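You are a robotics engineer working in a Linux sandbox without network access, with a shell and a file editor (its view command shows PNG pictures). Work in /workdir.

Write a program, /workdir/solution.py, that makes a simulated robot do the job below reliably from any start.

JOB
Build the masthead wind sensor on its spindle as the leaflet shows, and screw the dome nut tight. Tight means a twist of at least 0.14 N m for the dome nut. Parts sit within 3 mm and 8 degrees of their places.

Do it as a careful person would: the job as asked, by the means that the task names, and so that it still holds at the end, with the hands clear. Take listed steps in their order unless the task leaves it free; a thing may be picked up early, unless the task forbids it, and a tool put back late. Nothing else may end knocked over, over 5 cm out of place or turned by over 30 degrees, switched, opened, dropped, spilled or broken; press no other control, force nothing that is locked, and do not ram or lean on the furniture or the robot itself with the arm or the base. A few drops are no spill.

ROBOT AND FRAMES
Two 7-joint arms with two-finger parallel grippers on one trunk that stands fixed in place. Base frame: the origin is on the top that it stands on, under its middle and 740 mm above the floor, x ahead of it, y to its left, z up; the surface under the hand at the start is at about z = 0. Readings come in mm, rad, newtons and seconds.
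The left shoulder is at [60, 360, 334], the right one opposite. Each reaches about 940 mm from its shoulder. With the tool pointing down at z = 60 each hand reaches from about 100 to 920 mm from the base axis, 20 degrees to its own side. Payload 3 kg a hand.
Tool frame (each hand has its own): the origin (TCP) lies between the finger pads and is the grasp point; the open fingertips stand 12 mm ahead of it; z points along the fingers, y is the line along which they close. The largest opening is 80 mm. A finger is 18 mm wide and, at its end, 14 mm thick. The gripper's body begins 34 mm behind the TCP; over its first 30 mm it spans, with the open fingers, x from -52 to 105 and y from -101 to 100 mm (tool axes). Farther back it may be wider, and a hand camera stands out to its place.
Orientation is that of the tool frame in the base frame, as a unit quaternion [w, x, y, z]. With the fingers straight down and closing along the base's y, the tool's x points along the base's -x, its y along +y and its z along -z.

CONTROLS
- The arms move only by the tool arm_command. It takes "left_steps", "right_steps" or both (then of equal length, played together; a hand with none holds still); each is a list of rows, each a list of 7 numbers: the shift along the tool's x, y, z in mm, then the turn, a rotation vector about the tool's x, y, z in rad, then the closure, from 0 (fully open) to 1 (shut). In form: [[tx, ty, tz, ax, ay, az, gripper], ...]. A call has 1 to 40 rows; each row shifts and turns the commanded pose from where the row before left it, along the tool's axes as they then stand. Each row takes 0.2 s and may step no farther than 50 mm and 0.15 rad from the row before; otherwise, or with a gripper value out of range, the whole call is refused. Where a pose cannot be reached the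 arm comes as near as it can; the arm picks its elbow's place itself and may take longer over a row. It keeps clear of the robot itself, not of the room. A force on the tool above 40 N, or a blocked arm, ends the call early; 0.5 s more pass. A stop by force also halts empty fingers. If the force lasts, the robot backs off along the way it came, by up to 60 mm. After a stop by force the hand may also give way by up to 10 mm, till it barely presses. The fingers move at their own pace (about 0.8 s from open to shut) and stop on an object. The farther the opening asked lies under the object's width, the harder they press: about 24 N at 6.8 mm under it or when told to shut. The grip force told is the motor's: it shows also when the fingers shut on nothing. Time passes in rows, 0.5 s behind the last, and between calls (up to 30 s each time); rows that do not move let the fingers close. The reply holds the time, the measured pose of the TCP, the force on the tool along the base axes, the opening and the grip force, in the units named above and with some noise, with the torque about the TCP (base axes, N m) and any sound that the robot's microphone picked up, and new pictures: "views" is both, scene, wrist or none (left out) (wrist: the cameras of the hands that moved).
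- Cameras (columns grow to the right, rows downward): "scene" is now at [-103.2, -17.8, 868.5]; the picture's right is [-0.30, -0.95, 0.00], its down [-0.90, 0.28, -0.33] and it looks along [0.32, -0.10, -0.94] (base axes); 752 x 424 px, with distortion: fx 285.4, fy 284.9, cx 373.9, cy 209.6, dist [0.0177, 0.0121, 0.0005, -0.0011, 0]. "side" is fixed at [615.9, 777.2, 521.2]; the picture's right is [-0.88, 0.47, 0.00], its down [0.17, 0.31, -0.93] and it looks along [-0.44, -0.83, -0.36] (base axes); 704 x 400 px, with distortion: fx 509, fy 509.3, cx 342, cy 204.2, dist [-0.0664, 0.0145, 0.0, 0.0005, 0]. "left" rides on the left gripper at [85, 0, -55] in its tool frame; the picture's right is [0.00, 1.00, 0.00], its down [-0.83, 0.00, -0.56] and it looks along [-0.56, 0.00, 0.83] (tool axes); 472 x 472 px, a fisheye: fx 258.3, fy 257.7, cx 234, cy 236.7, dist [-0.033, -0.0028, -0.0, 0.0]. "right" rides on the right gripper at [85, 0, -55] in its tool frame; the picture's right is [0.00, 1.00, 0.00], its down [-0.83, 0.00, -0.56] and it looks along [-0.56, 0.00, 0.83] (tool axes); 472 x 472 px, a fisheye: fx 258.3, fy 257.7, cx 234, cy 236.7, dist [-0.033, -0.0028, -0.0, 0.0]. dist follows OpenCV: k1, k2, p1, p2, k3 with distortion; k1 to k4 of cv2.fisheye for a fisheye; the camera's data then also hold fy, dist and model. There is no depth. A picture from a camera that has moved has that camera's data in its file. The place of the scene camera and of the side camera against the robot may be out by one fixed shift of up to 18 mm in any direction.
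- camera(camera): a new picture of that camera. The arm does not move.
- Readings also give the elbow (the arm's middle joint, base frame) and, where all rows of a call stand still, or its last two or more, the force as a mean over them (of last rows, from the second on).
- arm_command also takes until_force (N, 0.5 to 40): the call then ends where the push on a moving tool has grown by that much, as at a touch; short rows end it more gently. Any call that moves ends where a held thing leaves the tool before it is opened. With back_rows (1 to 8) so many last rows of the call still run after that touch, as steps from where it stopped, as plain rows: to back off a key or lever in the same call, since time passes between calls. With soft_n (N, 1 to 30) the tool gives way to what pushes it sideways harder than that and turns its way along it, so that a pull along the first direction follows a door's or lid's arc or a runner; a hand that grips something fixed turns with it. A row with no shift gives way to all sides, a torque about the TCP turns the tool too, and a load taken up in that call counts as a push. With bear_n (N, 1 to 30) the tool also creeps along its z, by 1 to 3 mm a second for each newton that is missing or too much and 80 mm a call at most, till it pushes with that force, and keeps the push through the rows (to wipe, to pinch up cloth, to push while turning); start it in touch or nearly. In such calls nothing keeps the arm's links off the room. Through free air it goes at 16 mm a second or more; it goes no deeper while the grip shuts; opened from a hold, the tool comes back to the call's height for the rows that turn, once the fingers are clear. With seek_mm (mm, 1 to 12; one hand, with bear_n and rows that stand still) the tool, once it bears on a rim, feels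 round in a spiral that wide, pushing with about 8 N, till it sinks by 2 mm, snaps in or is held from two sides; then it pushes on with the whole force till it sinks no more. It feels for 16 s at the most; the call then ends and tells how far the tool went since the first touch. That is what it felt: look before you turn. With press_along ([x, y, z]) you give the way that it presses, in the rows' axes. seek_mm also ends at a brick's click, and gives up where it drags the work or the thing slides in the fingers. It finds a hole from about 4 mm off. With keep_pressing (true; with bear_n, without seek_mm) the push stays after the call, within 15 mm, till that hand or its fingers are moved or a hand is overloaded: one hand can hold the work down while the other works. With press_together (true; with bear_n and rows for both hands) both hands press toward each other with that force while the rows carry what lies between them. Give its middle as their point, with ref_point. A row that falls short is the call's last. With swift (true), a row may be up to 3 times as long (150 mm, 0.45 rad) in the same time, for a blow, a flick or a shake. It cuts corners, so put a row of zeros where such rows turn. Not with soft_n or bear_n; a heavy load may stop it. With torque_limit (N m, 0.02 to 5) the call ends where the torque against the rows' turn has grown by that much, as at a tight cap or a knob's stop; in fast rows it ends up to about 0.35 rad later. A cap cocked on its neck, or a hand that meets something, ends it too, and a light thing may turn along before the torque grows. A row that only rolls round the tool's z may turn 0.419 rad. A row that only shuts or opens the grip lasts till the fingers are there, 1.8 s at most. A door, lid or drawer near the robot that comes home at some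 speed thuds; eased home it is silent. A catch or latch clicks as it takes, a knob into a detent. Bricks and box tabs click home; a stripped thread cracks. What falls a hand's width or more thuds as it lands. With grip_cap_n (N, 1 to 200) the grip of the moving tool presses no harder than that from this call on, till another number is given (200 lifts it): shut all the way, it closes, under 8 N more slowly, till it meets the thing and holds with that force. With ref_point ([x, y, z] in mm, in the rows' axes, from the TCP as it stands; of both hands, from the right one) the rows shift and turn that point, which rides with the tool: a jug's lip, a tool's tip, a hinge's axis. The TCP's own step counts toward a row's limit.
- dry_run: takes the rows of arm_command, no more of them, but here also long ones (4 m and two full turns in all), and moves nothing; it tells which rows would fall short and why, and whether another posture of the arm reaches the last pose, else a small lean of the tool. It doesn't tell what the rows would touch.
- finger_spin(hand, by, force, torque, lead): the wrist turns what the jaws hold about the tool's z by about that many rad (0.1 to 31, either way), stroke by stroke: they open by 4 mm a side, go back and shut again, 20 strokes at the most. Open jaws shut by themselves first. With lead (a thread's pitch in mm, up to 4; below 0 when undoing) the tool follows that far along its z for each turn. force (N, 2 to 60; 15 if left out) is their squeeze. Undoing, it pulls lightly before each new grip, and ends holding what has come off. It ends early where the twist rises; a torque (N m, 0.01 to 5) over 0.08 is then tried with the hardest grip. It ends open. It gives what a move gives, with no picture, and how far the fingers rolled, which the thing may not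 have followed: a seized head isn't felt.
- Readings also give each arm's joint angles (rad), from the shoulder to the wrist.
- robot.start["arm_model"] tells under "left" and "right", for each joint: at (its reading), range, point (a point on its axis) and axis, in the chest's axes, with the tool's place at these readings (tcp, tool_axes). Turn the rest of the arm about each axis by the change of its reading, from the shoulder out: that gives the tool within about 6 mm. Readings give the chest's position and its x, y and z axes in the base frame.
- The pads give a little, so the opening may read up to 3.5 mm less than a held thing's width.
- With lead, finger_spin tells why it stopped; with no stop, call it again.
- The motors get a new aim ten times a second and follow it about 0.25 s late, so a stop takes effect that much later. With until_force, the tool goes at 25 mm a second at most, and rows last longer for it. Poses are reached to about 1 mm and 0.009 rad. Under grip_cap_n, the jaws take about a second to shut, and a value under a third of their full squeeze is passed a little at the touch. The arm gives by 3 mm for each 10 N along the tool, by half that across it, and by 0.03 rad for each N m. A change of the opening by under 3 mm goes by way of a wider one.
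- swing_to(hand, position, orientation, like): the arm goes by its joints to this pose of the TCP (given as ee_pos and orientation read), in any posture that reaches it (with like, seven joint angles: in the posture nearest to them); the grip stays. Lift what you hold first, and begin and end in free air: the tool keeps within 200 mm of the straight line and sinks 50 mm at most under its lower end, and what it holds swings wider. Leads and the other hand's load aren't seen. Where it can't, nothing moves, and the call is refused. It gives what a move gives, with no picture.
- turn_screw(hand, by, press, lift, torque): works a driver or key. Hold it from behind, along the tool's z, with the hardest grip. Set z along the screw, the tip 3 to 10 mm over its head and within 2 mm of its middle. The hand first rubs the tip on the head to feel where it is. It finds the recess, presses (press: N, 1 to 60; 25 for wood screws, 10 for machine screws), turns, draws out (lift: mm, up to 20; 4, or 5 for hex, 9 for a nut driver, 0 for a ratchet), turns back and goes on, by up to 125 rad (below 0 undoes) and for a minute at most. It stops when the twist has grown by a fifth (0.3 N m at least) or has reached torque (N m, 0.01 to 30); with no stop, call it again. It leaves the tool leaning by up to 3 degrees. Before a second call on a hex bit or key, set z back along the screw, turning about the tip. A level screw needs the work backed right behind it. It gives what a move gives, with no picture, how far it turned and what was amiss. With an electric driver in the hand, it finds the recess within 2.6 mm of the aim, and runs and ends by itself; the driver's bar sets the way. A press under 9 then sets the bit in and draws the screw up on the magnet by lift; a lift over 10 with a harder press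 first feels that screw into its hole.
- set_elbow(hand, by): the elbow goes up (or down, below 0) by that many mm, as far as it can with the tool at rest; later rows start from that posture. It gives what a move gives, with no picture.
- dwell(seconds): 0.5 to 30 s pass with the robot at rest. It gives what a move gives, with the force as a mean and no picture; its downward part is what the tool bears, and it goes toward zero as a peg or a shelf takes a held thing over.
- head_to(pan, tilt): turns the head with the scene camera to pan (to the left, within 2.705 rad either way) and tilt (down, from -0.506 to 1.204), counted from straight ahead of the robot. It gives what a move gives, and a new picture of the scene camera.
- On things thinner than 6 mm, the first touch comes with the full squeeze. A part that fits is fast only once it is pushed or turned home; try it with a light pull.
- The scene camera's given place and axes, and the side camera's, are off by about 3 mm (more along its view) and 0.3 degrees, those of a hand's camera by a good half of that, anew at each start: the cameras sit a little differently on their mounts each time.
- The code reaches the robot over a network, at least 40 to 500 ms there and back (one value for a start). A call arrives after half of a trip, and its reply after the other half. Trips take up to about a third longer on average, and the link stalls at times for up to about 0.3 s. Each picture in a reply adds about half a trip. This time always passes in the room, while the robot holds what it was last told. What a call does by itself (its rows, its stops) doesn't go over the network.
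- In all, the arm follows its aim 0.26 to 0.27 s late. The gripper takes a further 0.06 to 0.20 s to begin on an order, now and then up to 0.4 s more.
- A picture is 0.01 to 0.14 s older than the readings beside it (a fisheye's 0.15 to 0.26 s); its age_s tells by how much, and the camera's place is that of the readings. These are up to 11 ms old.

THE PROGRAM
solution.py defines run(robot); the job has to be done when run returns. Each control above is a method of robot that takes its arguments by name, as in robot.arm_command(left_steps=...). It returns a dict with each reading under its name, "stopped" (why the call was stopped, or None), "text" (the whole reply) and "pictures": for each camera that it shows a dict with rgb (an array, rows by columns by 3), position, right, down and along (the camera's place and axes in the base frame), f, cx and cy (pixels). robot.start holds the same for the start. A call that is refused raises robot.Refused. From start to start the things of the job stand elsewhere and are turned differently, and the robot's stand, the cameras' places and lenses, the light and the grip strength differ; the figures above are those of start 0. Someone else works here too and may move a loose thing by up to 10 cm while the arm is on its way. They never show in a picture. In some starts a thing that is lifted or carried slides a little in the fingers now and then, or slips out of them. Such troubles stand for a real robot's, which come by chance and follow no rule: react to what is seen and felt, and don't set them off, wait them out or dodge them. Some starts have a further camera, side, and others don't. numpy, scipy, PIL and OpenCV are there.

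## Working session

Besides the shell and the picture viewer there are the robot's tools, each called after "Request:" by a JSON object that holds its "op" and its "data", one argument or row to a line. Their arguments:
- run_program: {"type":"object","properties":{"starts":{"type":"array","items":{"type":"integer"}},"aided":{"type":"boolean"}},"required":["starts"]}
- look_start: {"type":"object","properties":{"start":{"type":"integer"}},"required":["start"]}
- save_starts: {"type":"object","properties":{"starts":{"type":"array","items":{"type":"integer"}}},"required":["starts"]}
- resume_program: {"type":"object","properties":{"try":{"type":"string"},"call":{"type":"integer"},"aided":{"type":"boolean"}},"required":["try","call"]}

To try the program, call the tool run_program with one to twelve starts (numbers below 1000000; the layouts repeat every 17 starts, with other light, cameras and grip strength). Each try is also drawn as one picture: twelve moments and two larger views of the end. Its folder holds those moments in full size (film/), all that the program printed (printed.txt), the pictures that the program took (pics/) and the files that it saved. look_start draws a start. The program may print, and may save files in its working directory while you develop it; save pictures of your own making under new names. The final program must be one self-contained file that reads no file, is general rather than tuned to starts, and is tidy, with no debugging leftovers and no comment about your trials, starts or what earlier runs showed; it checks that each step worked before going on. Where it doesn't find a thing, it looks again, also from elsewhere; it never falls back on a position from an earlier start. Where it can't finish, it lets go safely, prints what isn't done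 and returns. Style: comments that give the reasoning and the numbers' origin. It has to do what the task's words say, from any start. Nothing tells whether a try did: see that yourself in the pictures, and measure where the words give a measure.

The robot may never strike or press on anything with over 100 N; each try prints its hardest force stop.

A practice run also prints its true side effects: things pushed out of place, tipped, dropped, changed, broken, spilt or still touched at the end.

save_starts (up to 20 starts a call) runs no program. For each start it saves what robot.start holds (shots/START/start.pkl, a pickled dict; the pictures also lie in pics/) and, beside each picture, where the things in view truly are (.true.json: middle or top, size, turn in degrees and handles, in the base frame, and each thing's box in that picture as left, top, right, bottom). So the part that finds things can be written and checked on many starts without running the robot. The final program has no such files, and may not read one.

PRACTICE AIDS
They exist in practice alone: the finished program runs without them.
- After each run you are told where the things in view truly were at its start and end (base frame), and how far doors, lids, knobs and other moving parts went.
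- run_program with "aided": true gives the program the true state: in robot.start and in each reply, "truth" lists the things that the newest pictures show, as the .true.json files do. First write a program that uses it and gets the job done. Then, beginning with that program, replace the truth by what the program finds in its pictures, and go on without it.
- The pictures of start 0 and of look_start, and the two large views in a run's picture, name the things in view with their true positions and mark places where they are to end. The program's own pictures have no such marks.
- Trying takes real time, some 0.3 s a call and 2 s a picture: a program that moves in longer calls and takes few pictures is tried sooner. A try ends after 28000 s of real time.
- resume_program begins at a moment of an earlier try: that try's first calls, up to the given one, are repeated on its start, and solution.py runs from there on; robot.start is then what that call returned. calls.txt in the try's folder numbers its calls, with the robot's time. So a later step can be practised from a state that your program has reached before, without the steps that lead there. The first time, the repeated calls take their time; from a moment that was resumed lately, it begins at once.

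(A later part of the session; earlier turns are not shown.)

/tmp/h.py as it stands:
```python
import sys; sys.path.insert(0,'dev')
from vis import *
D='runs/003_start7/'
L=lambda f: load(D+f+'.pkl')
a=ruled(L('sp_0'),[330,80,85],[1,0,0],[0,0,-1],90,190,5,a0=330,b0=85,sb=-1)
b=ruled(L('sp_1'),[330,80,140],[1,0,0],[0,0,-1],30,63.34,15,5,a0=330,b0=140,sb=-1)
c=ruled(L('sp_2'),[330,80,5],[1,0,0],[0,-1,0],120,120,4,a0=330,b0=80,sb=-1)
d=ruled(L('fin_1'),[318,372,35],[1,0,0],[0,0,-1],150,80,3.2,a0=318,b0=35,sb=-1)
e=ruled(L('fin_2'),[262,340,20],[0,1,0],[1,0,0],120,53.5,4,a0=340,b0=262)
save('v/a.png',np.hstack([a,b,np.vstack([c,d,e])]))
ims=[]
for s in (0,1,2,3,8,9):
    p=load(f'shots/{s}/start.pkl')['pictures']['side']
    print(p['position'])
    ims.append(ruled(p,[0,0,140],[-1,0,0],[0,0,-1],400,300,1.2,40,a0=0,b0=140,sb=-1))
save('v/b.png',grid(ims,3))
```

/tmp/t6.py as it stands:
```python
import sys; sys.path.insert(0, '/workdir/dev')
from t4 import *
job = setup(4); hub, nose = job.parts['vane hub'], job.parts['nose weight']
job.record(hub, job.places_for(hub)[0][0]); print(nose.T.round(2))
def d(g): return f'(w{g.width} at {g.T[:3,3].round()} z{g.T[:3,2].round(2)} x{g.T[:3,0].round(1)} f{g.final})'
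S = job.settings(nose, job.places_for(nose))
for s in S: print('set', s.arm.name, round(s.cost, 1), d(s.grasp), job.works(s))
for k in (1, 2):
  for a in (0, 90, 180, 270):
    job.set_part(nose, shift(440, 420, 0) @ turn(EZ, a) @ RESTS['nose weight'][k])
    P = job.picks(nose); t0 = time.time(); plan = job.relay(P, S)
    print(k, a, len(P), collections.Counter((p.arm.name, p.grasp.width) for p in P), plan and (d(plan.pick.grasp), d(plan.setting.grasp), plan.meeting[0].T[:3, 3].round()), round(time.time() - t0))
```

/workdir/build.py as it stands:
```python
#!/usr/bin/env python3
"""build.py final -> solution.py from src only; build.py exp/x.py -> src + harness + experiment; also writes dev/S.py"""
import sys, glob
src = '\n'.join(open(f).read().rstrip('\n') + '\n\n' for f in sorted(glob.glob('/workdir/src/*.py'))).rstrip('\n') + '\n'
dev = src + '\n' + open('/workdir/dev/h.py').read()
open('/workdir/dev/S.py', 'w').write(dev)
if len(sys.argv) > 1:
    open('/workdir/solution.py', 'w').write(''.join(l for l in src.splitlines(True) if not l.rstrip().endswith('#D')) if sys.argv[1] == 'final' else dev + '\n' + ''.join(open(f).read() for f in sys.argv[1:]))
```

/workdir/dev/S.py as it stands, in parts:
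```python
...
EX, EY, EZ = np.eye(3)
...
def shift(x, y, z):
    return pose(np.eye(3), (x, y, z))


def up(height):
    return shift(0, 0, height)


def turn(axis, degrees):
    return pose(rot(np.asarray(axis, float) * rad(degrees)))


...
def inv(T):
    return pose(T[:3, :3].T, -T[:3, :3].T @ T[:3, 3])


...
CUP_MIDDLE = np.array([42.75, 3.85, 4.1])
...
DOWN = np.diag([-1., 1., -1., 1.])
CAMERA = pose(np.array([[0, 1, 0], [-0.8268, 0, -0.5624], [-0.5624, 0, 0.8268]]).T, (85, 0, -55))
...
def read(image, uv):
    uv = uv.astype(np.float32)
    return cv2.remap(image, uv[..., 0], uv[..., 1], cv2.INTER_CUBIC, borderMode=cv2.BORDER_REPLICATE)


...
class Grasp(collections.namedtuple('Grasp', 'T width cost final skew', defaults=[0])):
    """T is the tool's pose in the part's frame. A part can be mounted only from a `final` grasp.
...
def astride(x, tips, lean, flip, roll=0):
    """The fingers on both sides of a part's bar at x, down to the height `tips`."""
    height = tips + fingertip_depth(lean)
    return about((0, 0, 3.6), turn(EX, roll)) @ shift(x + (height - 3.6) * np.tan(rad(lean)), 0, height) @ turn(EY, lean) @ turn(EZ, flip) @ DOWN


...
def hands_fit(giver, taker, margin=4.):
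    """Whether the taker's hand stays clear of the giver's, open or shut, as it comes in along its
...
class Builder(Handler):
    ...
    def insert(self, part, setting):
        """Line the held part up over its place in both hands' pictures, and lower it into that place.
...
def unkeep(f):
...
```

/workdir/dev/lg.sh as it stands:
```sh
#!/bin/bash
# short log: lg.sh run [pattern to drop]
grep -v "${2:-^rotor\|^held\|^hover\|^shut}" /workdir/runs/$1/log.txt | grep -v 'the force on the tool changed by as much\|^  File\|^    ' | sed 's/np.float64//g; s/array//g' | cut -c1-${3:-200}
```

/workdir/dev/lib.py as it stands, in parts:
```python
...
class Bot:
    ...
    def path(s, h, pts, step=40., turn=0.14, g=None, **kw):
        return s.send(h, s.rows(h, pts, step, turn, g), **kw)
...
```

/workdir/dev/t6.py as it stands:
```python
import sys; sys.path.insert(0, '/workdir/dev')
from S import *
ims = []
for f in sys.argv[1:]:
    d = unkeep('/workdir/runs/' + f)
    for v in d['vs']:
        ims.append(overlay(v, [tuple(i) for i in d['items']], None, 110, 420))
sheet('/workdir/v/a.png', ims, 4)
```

View /workdir/runs/030_start55/film.png

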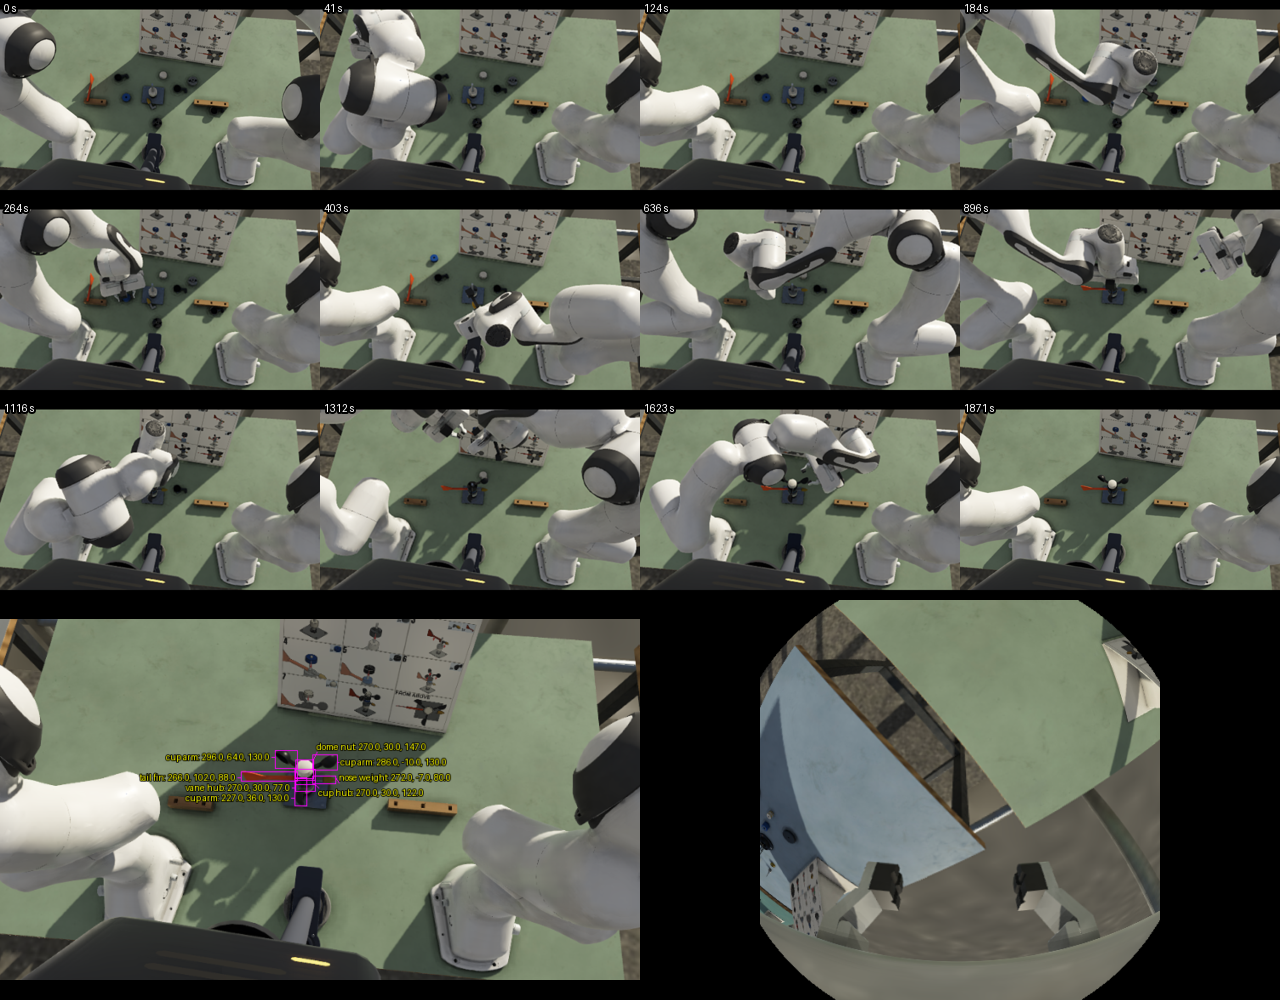

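```bash
cd /workdir; cp solution.py dev/solution_debug_030.py; python3 build.py final; cp solution.py dev/solution_final_030.py; dev/lg.sh 030_start55 '^rotor\|^search\|^cal\|^REFUSED\|^twists' 170 | sed -n '/checkpoint cuparm1/,/checkpoint end/p' | cut -c1-170; echo; dev/lg.sh 030_start65 '^rotor\|^search\|^cal\|^REFUSED' 170 | sed -n '/checkpoint cuparm1 at call 334/,/checkpoint cuparm3/p'; ls runs/030_start55/v0[3-6]*.pkl | xargs -n1 basename | tr '\n' ' '
```

```text
== checkpoint cuparm1 at call 374 clock 882.3
hover cup arm 2 left d=[0.8  1.2  1.19] r=[-1.2 -3.7  4.2] 0.49
shut left cup arm 2 64.6 67.99427841234807 0
   [386] swing_to stopped: stopped (left hand): the held thing left the tool; the commanded pose is now the measured one
Setback: the cup arm 2 slipped out of the fingers.
plan cup arm 2 right 2.0 left 0.2
hover cup arm 2 right d=[ 1.05  0.75 -0.44] r=[0.6 0.9 1.6] 0.22
Setback: the cup arm 2 is not where it was.
plan cup arm 2 right 2.7 left 0.3
hover cup arm 2 right d=[ 0.7   0.59 -0.36] r=[-0.3  0.3  1.2] 0.81
shut right cup arm 2 34.2 38.0 0
Setback: the fingers did not close on the cup arm 2 as planned.
plan cup arm 2 right 2.2 left 0.8
hover cup arm 2 right d=[-0.24 -0.11  0.29] r=[ 0.1 -0.9 -0.3] 0.66
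shut right cup arm 2 36.1 38.0 0
   [441] swing_to stopped: stopped (right hand): the held thing left the tool; the commanded pose is now the measured one
Setback: the cup arm 2 slipped out of the fingers.
hover cup arm 2 left d=[-0.18 -0.09  0.53] r=[-1.7 -0.9 -0. ] 0.69
shut left cup arm 2 34.4 38.0 0
Setback: the fingers did not close on the cup arm 2 as planned.
hover cup arm 2 left d=[ 0.09 -0.01 -0.07] r=[-0.1  1.1  0.2] 0.77
shut left cup arm 2 34.9 38.0 0
   [498] swing_to stopped: stopped (left hand): the held thing left the tool; the commanded pose is now the measured one
Setback: the cup arm 2 slipped out of the fingers.
   [499] swing_to stopped: stopped (left hand): the held thing left the tool; the commanded pose is now the measured one
Setback: stopped (left hand): the held thing left the tool; the commanded pose is now the measured one.
plan cup arm 2 left 0.5 right 0.4
hover cup arm 2 left d=[-0.51  0.09 -0.22] r=[-0.   0.1  0.1] 0.79
shut left cup arm 2 35.9 38.0 0
held cup arm 2 2 d=[ 0.18 -0.72 -0.49] r=[0.3 0.  0.4] 0.79
shut right cup arm 2 7.1 7.4 0
held cup arm 2 2 d=[-0.67 -0.    0.29] r=[-0.   1.3 -0. ] 0.64
down cup arm 2 d=[-0.1   0.06  2.24] r=[0.1 0.1 0.1] [-0.3  0.3  0.2]
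   [540] arm_command stopped: stopped in row 4 (right hand): it sank and bears again, or is held from two sides; the commanded pose is now the measured one
sought cup arm 2 d=[-0.81  1.09 -0.94] r=[-0.3 -0.1 -0.2] [-0.8 -0.3  1.1]
placed cup arm 2 d=[-0.3   0.52 -0.34] r=[ 4.2 -0.5  2.1] 0.68
placed cup arm 1 d=[-0.3   0.7  -0.05] r=[ 0.6 -3.9  1.8] 0.68
== checkpoint cuparm2 at call 545 clock 1262.1
plan cup arm 3 right 2.6 left 1.3
hover cup arm 3 right d=[ 0.38 -0.66 -1.1 ] r=[1.4 2.4 0.7] 0.6
shut right cup arm 3 36.8 38.0 0
held cup arm 3 2 d=[ 1.11 -0.62 -3.21] r=[ 2.2 -2.8  0.2] 0.69
Setback: the cup arm 3 sits too badly in the fingers to be passed on.
plan cup arm 3 left 1.0 right 0.6
hover cup arm 3 left d=[-0.35 -0.17  0.  ] r=[-0.2  0.  -0.2] 0.77
shut left cup arm 3 37.0 38.0 0
held cup arm 3 2 d=[-0.45  0.18 -0.01] r=[ 6.3  0.8 -2.9] 0.74
shut right cup arm 3 7.2 7.4 0
held cup arm 3 2 d=[ 0.44 -0.    0.14] r=[-0.  -1.3 -0. ] 0.62
down cup arm 3 d=[-0.13  0.21 -0.9 ] r=[-0.1  0.1  0.3] [-0.2 -0.8  1.7]
placed cup arm 3 d=[ 0.32 -0.67 -1.7 ] r=[-2.7  1.5  2. ] 0.73
placed cup arm 1 d=[0.16 0.37 0.08] r=[-1.5 -3.4  1.4] 0.75
placed cup arm 2 d=[-0.23 -0.26 -0.94] r=[2.3 2.  1.8] 0.69
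== checkpoint cuparm3 at call 635 clock 1450.3
plan dome nut right 0.2 right 0.1
hover dome nut right d=[-0.99 -0.08  0.23] r=[-0.1  0.5  0.1] 0.66
shut right dome nut 34.8 36.4 0
held dome nut 2 d=[-0.35 -0.19  0.05] r=[-0.4  0.4 -0.3] 0.64
down dome nut d=[-0.23 -0.6  -0.51] r=[-0.2  0.   0.1] [-0.2 -0.1 -0.5]
== checkpoint nut_on at call 657 clock 1496.9
   [660] finger_spin stopped: the force on the tool passed its limit at 40 N (the readings are from after the stop); the commanded pose is now the measured one
[660] spin right t 1508.0 [270.4  29.9 162.4] F [ 0.   1.  -0.7] Tq [-0.03, -0.02, -0.03] open 35.0 15.9 the force on the tool passed its limit at 40 N (the readings are 
3.264 [{'centre': [270.0, 30.0, 154.0], 'yaw': 109.0, 'tilt': 0}] [{'centre': [270.0, 30.0, 122.0], 'yaw': -180.0, 'tilt': 0}] [{'centre': [270.0, 30.0, 77.0], 'yaw': 93.
Setback: the dome nut does not get tight.
placed dome nut d=[-0.05 -0.2   6.97] r=[-0.1  0.1 -0.5] 0.71
hover dome nut right d=[-0.12 -0.01  0.48] r=[-0.   0.2  0.9] 0.75
shut right dome nut 34.8 36.4 0
== checkpoint nut_on at call 771 clock 1641.4
[772] spin right t 1672.1 [270.2  29.9 162.6] F [-0.4  0.1 -0.3] Tq [-0.02, -0.04, -0.01] open 54.5 0.0 
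6.301 [{'centre': [270.0, 30.0, 152.0], 'yaw': 49.0, 'tilt': 0}] [{'centre': [270.0, 30.0, 122.0], 'yaw': -180.0, 'tilt': 0}] [{'centre': [270.0, 30.0, 77.0], 'yaw': 93.0
[774] spin right t 1704.2 [270.   29.9 161.3] F [ 0.3  0.3 -0.1] Tq [0.0, -0.03, -0.03] open 54.5 0.1 
6.301 [{'centre': [270.0, 30.0, 151.0], 'yaw': 48.0, 'tilt': 0}] [{'centre': [270.0, 30.0, 122.0], 'yaw': -180.0, 'tilt': 0}] [{'centre': [270.0, 30.0, 77.0], 'yaw': 93.0
[776] spin right t 1736.2 [270.1  29.9 159.7] F [ 0.6  0.7 -0.6] Tq [0.01, 0.01, -0.01] open 54.5 0.1 
6.301 [{'centre': [270.0, 30.0, 150.0], 'yaw': 47.0, 'tilt': 0}] [{'centre': [270.0, 30.0, 122.0], 'yaw': -180.0, 'tilt': 0}] [{'centre': [270.0, 30.0, 77.0], 'yaw': 93.0
[778] spin right t 1768.0 [270.   29.9 157.5] F [-1.   0.3  0.4] Tq [-0.03, -0.01, 0.01] open 54.5 0.1 
6.301 [{'centre': [270.0, 30.0, 149.0], 'yaw': 46.0, 'tilt': 0}] [{'centre': [270.0, 30.0, 122.0], 'yaw': -180.0, 'tilt': 0}] [{'centre': [270.0, 30.0, 77.0], 'yaw': 93.0
[780] spin right t 1799.6 [270.5  30.2 155.8] F [ 0.2 -0.6  0.4] Tq [-0.02, 0.05, -0.02] open 54.4 0.1 
6.301 [{'centre': [270.0, 30.0, 147.0], 'yaw': 46.0, 'tilt': 0}] [{'centre': [270.0, 30.0, 122.0], 'yaw': -180.0, 'tilt': 0}] [{'centre': [270.0, 30.0, 77.0], 'yaw': 93.0
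   [782] finger_spin stopped: the twist at the wrist rose to the torque asked for
[782] spin right t 1827.1 [271.   29.9 155.8] F [ 0.4 -0.2  0.1] Tq [-0.02, -0.01, 0.02] open 54.8 0.1 the twist at the wrist rose to the torque asked for
1.361 [{'centre': [270.0, 30.0, 147.0], 'yaw': -36.0, 'tilt': 0}] [{'centre': [270.0, 30.0, 122.0], 'yaw': -180.0, 'tilt': 0}] [{'centre': [270.0, 30.0, 77.0], 'yaw': 93.
== checkpoint tight at call 794 clock 1841.0
placed dome nut d=[-0.05  0.02  0.15] r=[-0.1 -0.   0.3] 0.71
The sensor is built; the dome nut is tight at 0.42 N m.
== checkpoint end at call 808 clock 1870.5

== checkpoint cuparm1 at call 334 clock 780.7
plan cup arm 2 left 1.9 right 1.8
hover cup arm 2 left d=[-0.27 -0.64 -0.78] r=[2.6 1.1 0.8] 0.63
shut left cup arm 2 35.8 38.0 0
held cup arm 2 2 d=[ 0.29  0.18 -1.4 ] r=[-1.2 -2.7 -0.4] 0.72
Setback: the cup arm 2 sits too badly in the fingers to be passed on.
   [365] swing_to stopped: stopped (left hand): the held thing left the tool; the commanded pose is now the measured one
Setback: the cup arm 2 slipped out of the fingers.
plan cup arm 2 right 4.9 left 1.8
hover cup arm 2 right d=[ 0.31 -0.25  0.6 ] r=[-1.  -0.5  0.7] 0.76
shut right cup arm 2 36.0 38.0 0
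held cup arm 2 2 d=[ 0.19 -3.38  0.82] r=[ 1.  -1.8 -4.2] 0.52
shut left cup arm 2 7.2 7.4 0
held cup arm 2 2 d=[-0.69 -0.   -1.04] r=[-0.  -1.3 -0. ] 0.61
down cup arm 2 d=[-0.19 -0.17  9.25] r=[ 0.1 -0.   0.1] [ 0.6  0.1 -0.2]
   [411] arm_command stopped: stopped in row 4 (left hand): it sank and bears again, or is held from two sides; the commanded pose is now the measured one
sought cup arm 2 d=[ 1.06  1.64 -0.98] r=[-0.3  0.2  0.3] [-1.6 -0.8  4.1]
placed cup arm 2 d=[ 0.22  1.18 -0.79] r=[ 0.6 -3.2  1.6] 0.63
placed cup arm 1 d=[-0.66  0.81  3.35] r=[ 8.7  0.  -0.5] 0.66
== checkpoint cuparm2 at call 416 clock 973.0
placed cup arm 1 d=[-0.02  0.17 -0.24] r=[ 4.3 -0.   0.7] 0.68
== checkpoint cuparm1 at call 427 clock 1000.5
plan cup arm 3 left 4.4 right 0.7
hover cup arm 3 left d=[-0.15 -0.14 -0.11] r=[0.1 0.2 0.7] 0.67
shut left cup arm 3 65.2 67.99427841234807 0
held cup arm 3 2 d=[-2.23  1.07  0.7 ] r=[-0.  -0.  -0.1] 0.76
shut right cup arm 3 6.9 7.4 0
held cup arm 3 2 d=[-0.87  0.    0.9 ] r=[0.  1.6 0. ] 0.7
down cup arm 3 d=[0.16 0.27 0.93] r=[0.  0.3 0.2] [-1.3 -0.3 -0.1]
placed cup arm 3 d=[ 0.6   0.35 -0.31] r=[-3.3  1.8  0.4] 0.76
placed cup arm 1 d=[-0.23 -0.03  0.  ] r=[ 4.9 -0.4  1.3] 0.71
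placed cup arm 2 d=[-0.01  0.55 -0.24] r=[ 1.4 -4.5  0.2] 0.73
== checkpoint cuparm3 at call 468 clock 1098.0
v0303_placed.pkl v0312_hover.pkl v0324_held.pkl v0331_placed.pkl v0339_hover.pkl v0353_held.pkl v0367_held.pkl v0374_placed.pkl v0381_hover.pkl v0398_inspect.pkl v0403_hover.pkl v0411_inspect.pkl v0416_hover.pkl v0430_inspect.pkl v0435_hover.pkl v0452_inspect.pkl v0470_inspect.pkl v0475_hover.pkl v0489_inspect.pkl v0493_hover.pkl v0506_inspect.pkl v0510_hover.pkl v0524_held.pkl v0537_held.pkl v0545_placed.pkl v0552_hover.pkl v0567_held.pkl v0585_inspect.pkl v0595_hover.pkl v0609_held.pkl v0628_held.pkl v0635_placed.pkl v0644_hover.pkl v0655_held.pkl 
```

```bash
cd /workdir; cat > dev/t9.py <<'E'
import sys; sys.path.insert(0, '/workdir/dev')
from S import *
import glob, re
# all rim grasps of the logs: grasp in the cup's frame vs. width
ims = []
for run in sys.argv[1:]:
    log = open(f'/workdir/runs/{run}/log.txt').read().splitlines()
    hov = [i for i, l in enumerate(log) if l.startswith('hover')]
    files = sorted(glob.glob(f'/workdir/runs/{run}/v*_hover.pkl'))
    for i, f in zip(hov, files):
        if 'cup arm' not in log[i] or not log[i + 1].startswith('shut'): continue
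        d = unkeep(f); v = d['vs'][0]; T = d['items'][0][1]; tool = v.mount @ inv(CAMERA)
        C = T @ shift(*CUP_MIDDLE) @ turn(EX, -90)      # cup frame: z = opening
        R = C[:3, :3].T @ tool[:3, :3]
        nxt = [l for l in log[i + 2:i + 5] if l.startswith('held') or 'slipped' in l or 'not close' in l][:1]
        print(run[4:], f[-15:-10], 'open z', C[2, 2].round(2), 'mid h', C[2, 3].round(1), 'y', R[:, 1].round(2), 'z', R[:, 2].round(2), 'world y_z', tool[2, 1].round(2), log[i + 1].split()[-3], re.sub(r'held cup arm \d \d', '', nxt[0])[:60] if nxt else '')
E
python3 dev/t9.py 030_start55 030_start65 030_start66 030_start51 029_start63 029_start57 029_start56 029_start66 029_start51| sed 's/np.float64//'; python3 dev/t6.py 030_start55/v0381_hover.pkl 030_start55/v0403_hover.pkl 030_start55/v0416_hover.pkl 030_start55/v0435_hover.pkl 030_start55/v0475_hover.pkl 030_start55/v0493_hover.pkl 030_start55/v0510_hover.pkl 030_start55/v0552_hover.pkl
```

```text
start55 v0339 open z 0.96 mid h 18.9 y [ 0.71 -0.71  0.01] z [-0.19 -0.2  -0.96] world y_z 0.2 37.1  d=[-0.06  0.43 -1.14] r=[-0.3 -1.8 -0.8] 0.77
start55 v0381 open z 0.98 mid h 18.8 y [-0.88  0.43  0.21] z [-0.05  0.36 -0.93] world y_z -0.01 64.6 Setback: the cup arm 2 slipped out of the fingers.
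start55 v0416 open z -1.0 mid h -0.2 y [-0.28  0.96 -0.01] z [-0.24 -0.06  0.97] world y_z 0.0 34.2 Setback: the fingers did not close on the cup arm 2 as plann
start55 v0435 open z -1.0 mid h -0.4 y [-0. -1. -0.] z [-0.23 -0.    0.97] world y_z -0.0 36.1 Setback: the cup arm 2 slipped out of the fingers.
start55 v0475 open z -1.0 mid h -0.9 y [-0.5  -0.86  0.01] z [-0.38  0.23  0.9 ] world y_z 0.0 34.4 Setback: the fingers did not close on the cup arm 2 as plann
start55 v0510 open z 0.97 mid h 19.1 y [-0.26  0.97 -0.  ] z [-0.24 -0.07 -0.97] world y_z -0.1 35.9  d=[ 0.18 -0.72 -0.49] r=[0.3 0.  0.4] 0.79
start55 v0552 open z 0.96 mid h 19.2 y [ 0.71 -0.7   0.01] z [-0.03 -0.04 -1.  ] world y_z 0.21 36.8  d=[ 1.11 -0.62 -3.21] r=[ 2.2 -2.8  0.2] 0.69
start55 v0595 open z 0.97 mid h 19.3 y [ 0.01 -1.    0.  ] z [-0.24 -0.   -0.97] world y_z 0.04 37.0  d=[-0.45  0.18 -0.01] r=[ 6.3  0.8 -2.9] 0.74
start65 v0106 open z 0.97 mid h 19.1 y [ 0.97 -0.02 -0.24] z [-0.24  0.04 -0.97] world y_z 0.01 63.9 
start65 v0302 open z 0.97 mid h 18.9 y [ 0.01 -1.   -0.01] z [-0.25  0.01 -0.97] world y_z 0.03 37.0  d=[-0.06  0.01 -0.45] r=[ 0.7  0.4 -0.2] 0.78
start65 v0343 open z 0.96 mid h 19.2 y [ 0.5  -0.87  0.03] z [-0.02 -0.04 -1.  ] world y_z 0.15 35.8  d=[ 0.29  0.18 -1.4 ] r=[-1.2 -2.7 -0.4] 0.72
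start65 v0381 open z 0.97 mid h 19.2 y [ 0.27  0.96 -0.01] z [-0.21  0.05 -0.98] world y_z 0.03 36.0  d=[ 0.19 -3.38  0.82] r=[ 1.  -1.8 -4.2] 0.52
start65 v0433 open z 0.97 mid h 19.1 y [ 0.9  -0.37 -0.24] z [-0.34 -0.25 -0.9 ] world y_z 0.01 65.2  d=[-2.23  1.07  0.7 ] r=[-0.  -0.  -0.1] 0.76
start66 v0266 open z 0.97 mid h 19.4 y [ 0.27 -0.96 -0.01] z [-0.23 -0.05 -0.97] world y_z 0.1 35.6  d=[-0.92  1.25  0.08] r=[ 0.5  0.3 -2.4] 0.74
start66 v0310 open z 0.97 mid h 19.3 y [-0.02 -1.   -0.01] z [-0.24  0.01 -0.97] world y_z 0.04 37.1  d=[-0.34 -0.93 -0.07] r=[-0.1 -0.2  1.6] 0.81
start66 v0352 open z 0.97 mid h 19.3 y [ 0.02 -1.   -0.01] z [-0.24  0.   -0.97] world y_z 0.03 37.2  d=[-0.37 -0.03 -0.06] r=[ 0.7  0.3 -0.8] 0.78
start51 v0242 open z 0.97 mid h 18.9 y [ 0.    1.   -0.01] z [-0.45 -0.01 -0.89] world y_z -0.03 37.1  d=[ 0.   -0.54  0.21] r=[ 1.7 -0.5  2.1] 0.74
start51 v0281 open z 0.97 mid h 19.3 y [-0.01 -1.   -0.01] z [-0.24  0.01 -0.97] world y_z 0.03 37.1  d=[-0.46 -0.41 -0.32] r=[ 1.3  0.2 -0.2] 0.83
start51 v0325 open z 0.97 mid h 19.1 y [-0.  1.  0.] z [-0.24  0.   -0.97] world y_z -0.04 37.2  d=[-0.46  0.18  0.54] r=[-1.3 -0.8 -0.4] 0.8
start63 v0081 open z 0.97 mid h 19.6 y [0.   1.   0.01] z [-0.25  0.01 -0.97] world y_z -0.03 37.2 
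start63 v0235 open z 0.97 mid h 19.7 y [ 0.01  1.   -0.01] z [-0.24 -0.   -0.97] world y_z -0.04 37.0  d=[-1.34  4.66  0.6 ] r=[ 9.6 -0.3 11.5] 0.79
start63 v0277 open z 0.97 mid h 19.5 y [-0.    1.   -0.01] z [-0.46 -0.01 -0.89] world y_z -0.04 37.0  d=[-0.54  0.54  0.25] r=[ 5.6 -0.1  5.2] 0.76
start63 v0308 open z 0.97 mid h 19.6 y [-0.   -1.   -0.01] z [-0.47  0.01 -0.88] world y_z 0.04 37.4  d=[-1.31 -1.07 -0.05] r=[-6.9 -1.4  7. ] 0.72
start63 v0340 open z 0.97 mid h 19.7 y [-0.   -1.   -0.01] z [-0.47  0.01 -0.88] world y_z 0.04 37.2  d=[-0.72 -3.15  1.53] r=[8.4 0.2 2.2] 0.73
start63 v0380 open z 0.97 mid h 19.7 y [-0.25  0.97  0.  ] z [-0.23 -0.06 -0.97] world y_z -0.1 35.8  d=[-0.37  0.1   0.41] r=[ 0.1 -0.6  0.6] 0.79
start57 v0079 open z 0.97 mid h 19.6 y [ 0.72  0.69 -0.01] z [-0.17  0.17 -0.97] world y_z 0.15 37.2 
start57 v0239 open z 0.97 mid h 19.6 y [ 0.9  -0.37 -0.24] z [-0.34 -0.25 -0.91] world y_z 0.01 65.1  d=[-4.17 -1.37  0.68] r=[ 0.4 -1.5 -1.9] 0.76
start57 v0282 open z 0.97 mid h 19.6 y [-0.02  1.    0.02] z [-0.48  0.01 -0.88] world y_z -0.03 37.2  d=[-0.17 -0.05 -0.16] r=[ 0.9  0.  -1.4] 0.77
start57 v0322 open z 0.97 mid h 19.7 y [ 0.01  1.   -0.  ] z [-0.25  0.   -0.97] world y_z -0.04 37.2  d=[-0.09  0.22  0.16] r=[-0.6 -1.   0.1] 0.67
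start56 v0087 open z 0.89 mid h 18.5 y [-0.9   0.36  0.23] z [-0.11  0.33 -0.94] world y_z -0.03 64.7 
start56 v0270 open z 0.97 mid h 19.0 y [-0.01  1.    0.01] z [-0.45  0.   -0.89] world y_z -0.03 36.8  d=[ 0.17 -0.72  0.04] r=[ 0.7 -0.7  0.2] 0.79
start56 v0314 open z 0.97 mid h 19.1 y [ 0.01  1.   -0.  ] z [ 0. -0. -1.] world y_z -0.04 37.0 
start56 v0338 open z 0.97 mid h 18.8 y [ 0.26 -0.97 -0.  ] z [-0.23 -0.06 -0.97] world y_z 0.1 35.8  d=[-0.38 -0.03  0.01] r=[-0.2 -0.   0.2] 0.74
start56 v0377 open z 0.97 mid h 19.1 y [-0.01 -1.   -0.01] z [-0.24  0.01 -0.97] world y_z 0.03 36.9  d=[-0.37  0.12 -0.47] r=[-0.4 -0.1  0.4] 0.83
start66 v0232 open z 0.97 mid h 19.4 y [ 0.27 -0.96 -0.01] z [-0.23 -0.06 -0.97] world y_z 0.1 35.7  d=[ 0.09 -1.06 -0.7 ] r=[ 2.7  0.6 -0.4] 0.76
start66 v0280 open z 0.97 mid h 19.3 y [-0.01 -1.   -0.01] z [-0.24  0.01 -0.97] world y_z 0.04 37.2  d=[-0.66 -0.76 -0.06] r=[ 0.1 -0.2  1.3] 0.75
start66 v0322 open z 0.97 mid h 19.2 y [ 0.02 -1.   -0.01] z [-0.24  0.01 -0.97] world y_z 0.04 36.8  d=[-0.11  0.4  -0.58] r=[-0.8  0.1  0.1] 0.71
start51 v0231 open z 0.97 mid h 19.0 y [ 0.  1. -0.] z [-0.45  0.   -0.89] world y_z -0.03 37.0  d=[ 0.45 -0.6   0.22] r=[ 0.9 -0.3  1.1] 0.82
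start51 v0274 open z 0.97 mid h 19.5 y [-0.01 -1.   -0.01] z [-0.24  0.01 -0.97] world y_z 0.03 37.0  d=[-0.87 -0.44 -0.33] r=[-0.2 -0.3  0.5] 0.78
start51 v0322 open z 0.97 mid h 19.5 y [-0.01  1.    0.01] z [-0.23  0.01 -0.97] world y_z -0.04 37.0 
start51 v0349 open z 0.97 mid h 18.9 y [ 0.27 -0.96 -0.  ] z [-0.23 -0.06 -0.97] world y_z 0.1 35.9  d=[-0.97 -0.62 -0.77] r=[ 1.8  0.5 -0.3] 0.77
```

View /workdir/v/a.png

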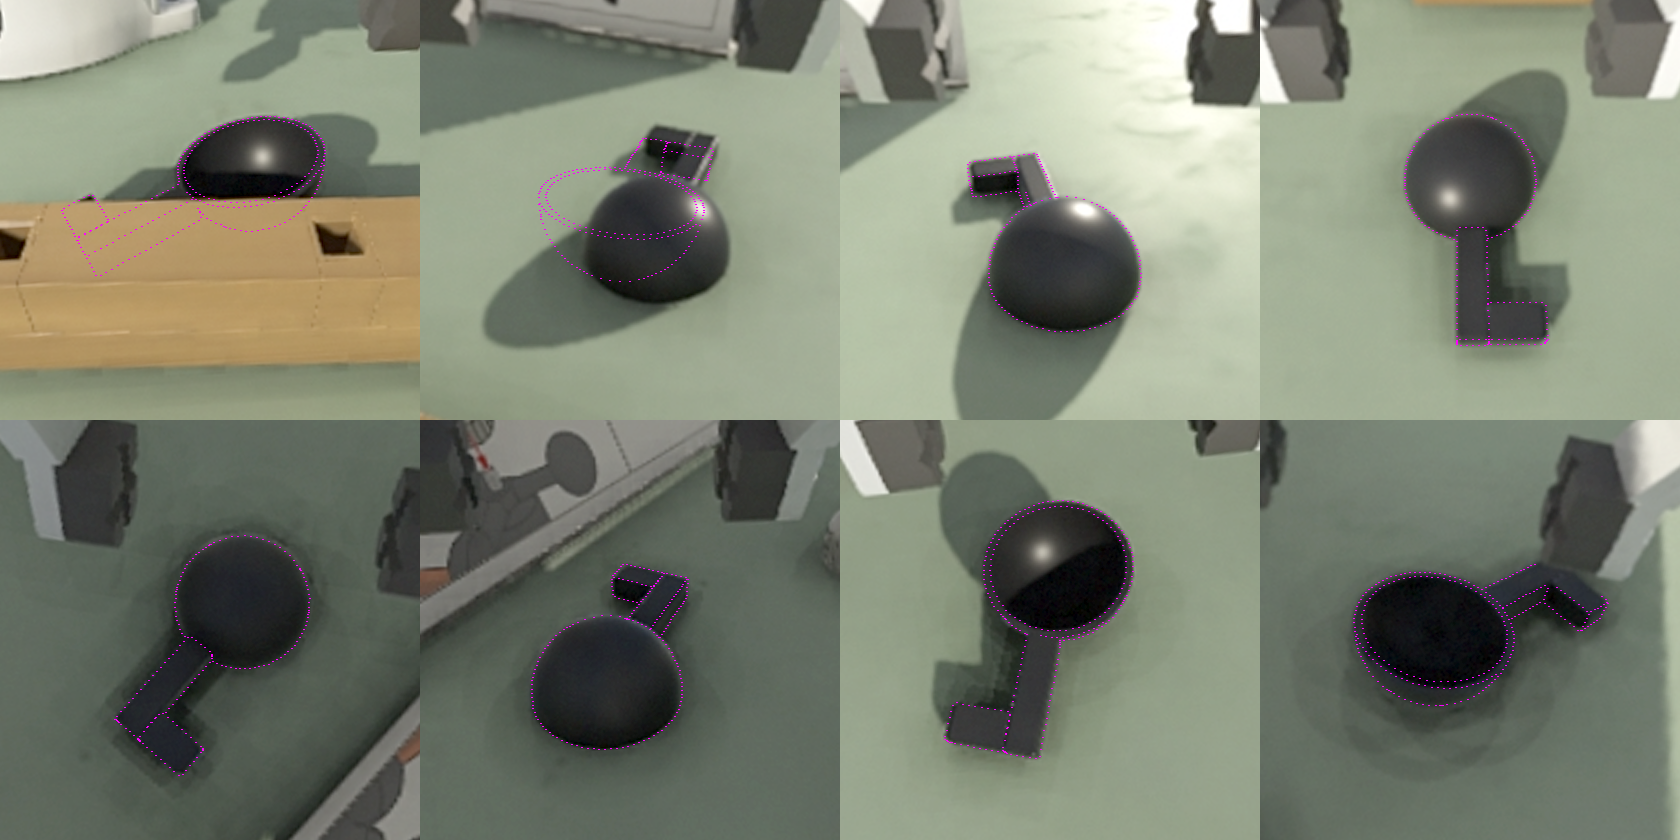

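```bash
cd /workdir; cat > dev/t7.py <<'E'
import sys; sys.path.insert(0, '/workdir/dev')
from t8 import *
def margin(g, t):
    m = 0
    while m < 16 and hands_fit(g, t, m + 1): m += 1
    return m
def rim(side, height, roll, lean, flip):
    return shift(*CUP_MIDDLE) @ turn(EX, -90 * side) @ turn(EZ, roll) @ up(height) @ turn(EY, lean) @ turn(EZ, flip) @ DOWN
takers = [Grasp(astride(10, 1, lean, flip), 7.4, 0, True) for lean in (0, -10, -20) for flip in (0, 180)]
for roll in (0, 22.5, -22.5, 45, -45):
    for lean in (0, 14, 28):
        for flip in (0, 180):
            g = Grasp(rim(1, 2.5, roll, lean, flip), 37., 0, False)
            print(roll, lean, flip, [margin(g, t) for t in takers])
E
python3 build.py; python3 dev/t7.py
```

```text
0 0 0 [0, 0, 0, 0, 0, 0]
0 0 180 [0, 0, 0, 0, 0, 0]
0 14 0 [0, 0, 4, 4, 12, 12]
0 14 180 [0, 0, 4, 4, 12, 12]
0 28 0 [0, 0, 8, 8, 15, 13]
0 28 180 [0, 0, 8, 8, 15, 13]
22.5 0 0 [0, 0, 0, 0, 0, 0]
22.5 0 180 [0, 0, 0, 0, 3, 3]
22.5 14 0 [5, 5, 0, 0, 0, 0]
22.5 14 180 [6, 9, 13, 13, 16, 16]
22.5 28 0 [5, 5, 0, 0, 0, 0]
22.5 28 180 [7, 10, 13, 13, 16, 16]
-22.5 0 0 [0, 0, 0, 0, 0, 0]
-22.5 0 180 [0, 0, 0, 0, 0, 0]
-22.5 14 0 [0, 0, 0, 0, 0, 0]
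-22.5 14 180 [0, 0, 0, 0, 0, 0]
-22.5 28 0 [0, 0, 0, 0, 6, 6]
-22.5 28 180 [0, 0, 0, 0, 6, 6]
45 0 0 [0, 0, 0, 0, 0, 0]
45 0 180 [0, 0, 0, 0, 4, 4]
45 14 0 [0, 0, 0, 0, 0, 0]
45 14 180 [2, 2, 5, 5, 8, 8]
45 28 0 [0, 0, 0, 0, 0, 0]
45 28 180 [3, 3, 5, 5, 7, 7]
-45 0 0 [0, 0, 0, 0, 0, 0]
-45 0 180 [0, 0, 0, 0, 0, 0]
-45 14 0 [0, 0, 0, 0, 0, 0]
-45 14 180 [0, 0, 0, 0, 0, 0]
-45 28 0 [0, 0, 0, 0, 0, 0]
-45 28 180 [0, 0, 0, 0, 0, 0]
```

```bash
cd /workdir; ls; wc -l src/*.py
```

```text
build.py
dev
exp
pics
runs
shots
solution.py
src
start0
v
   104 src/a_geom.py
   172 src/b_shapes.py
   262 src/c_sight.py
   376 src/d_arm.py
   241 src/e_look.py
   238 src/f_hands.py
   157 src/g_carry.py
   443 src/h_job.py
  1993 total
```

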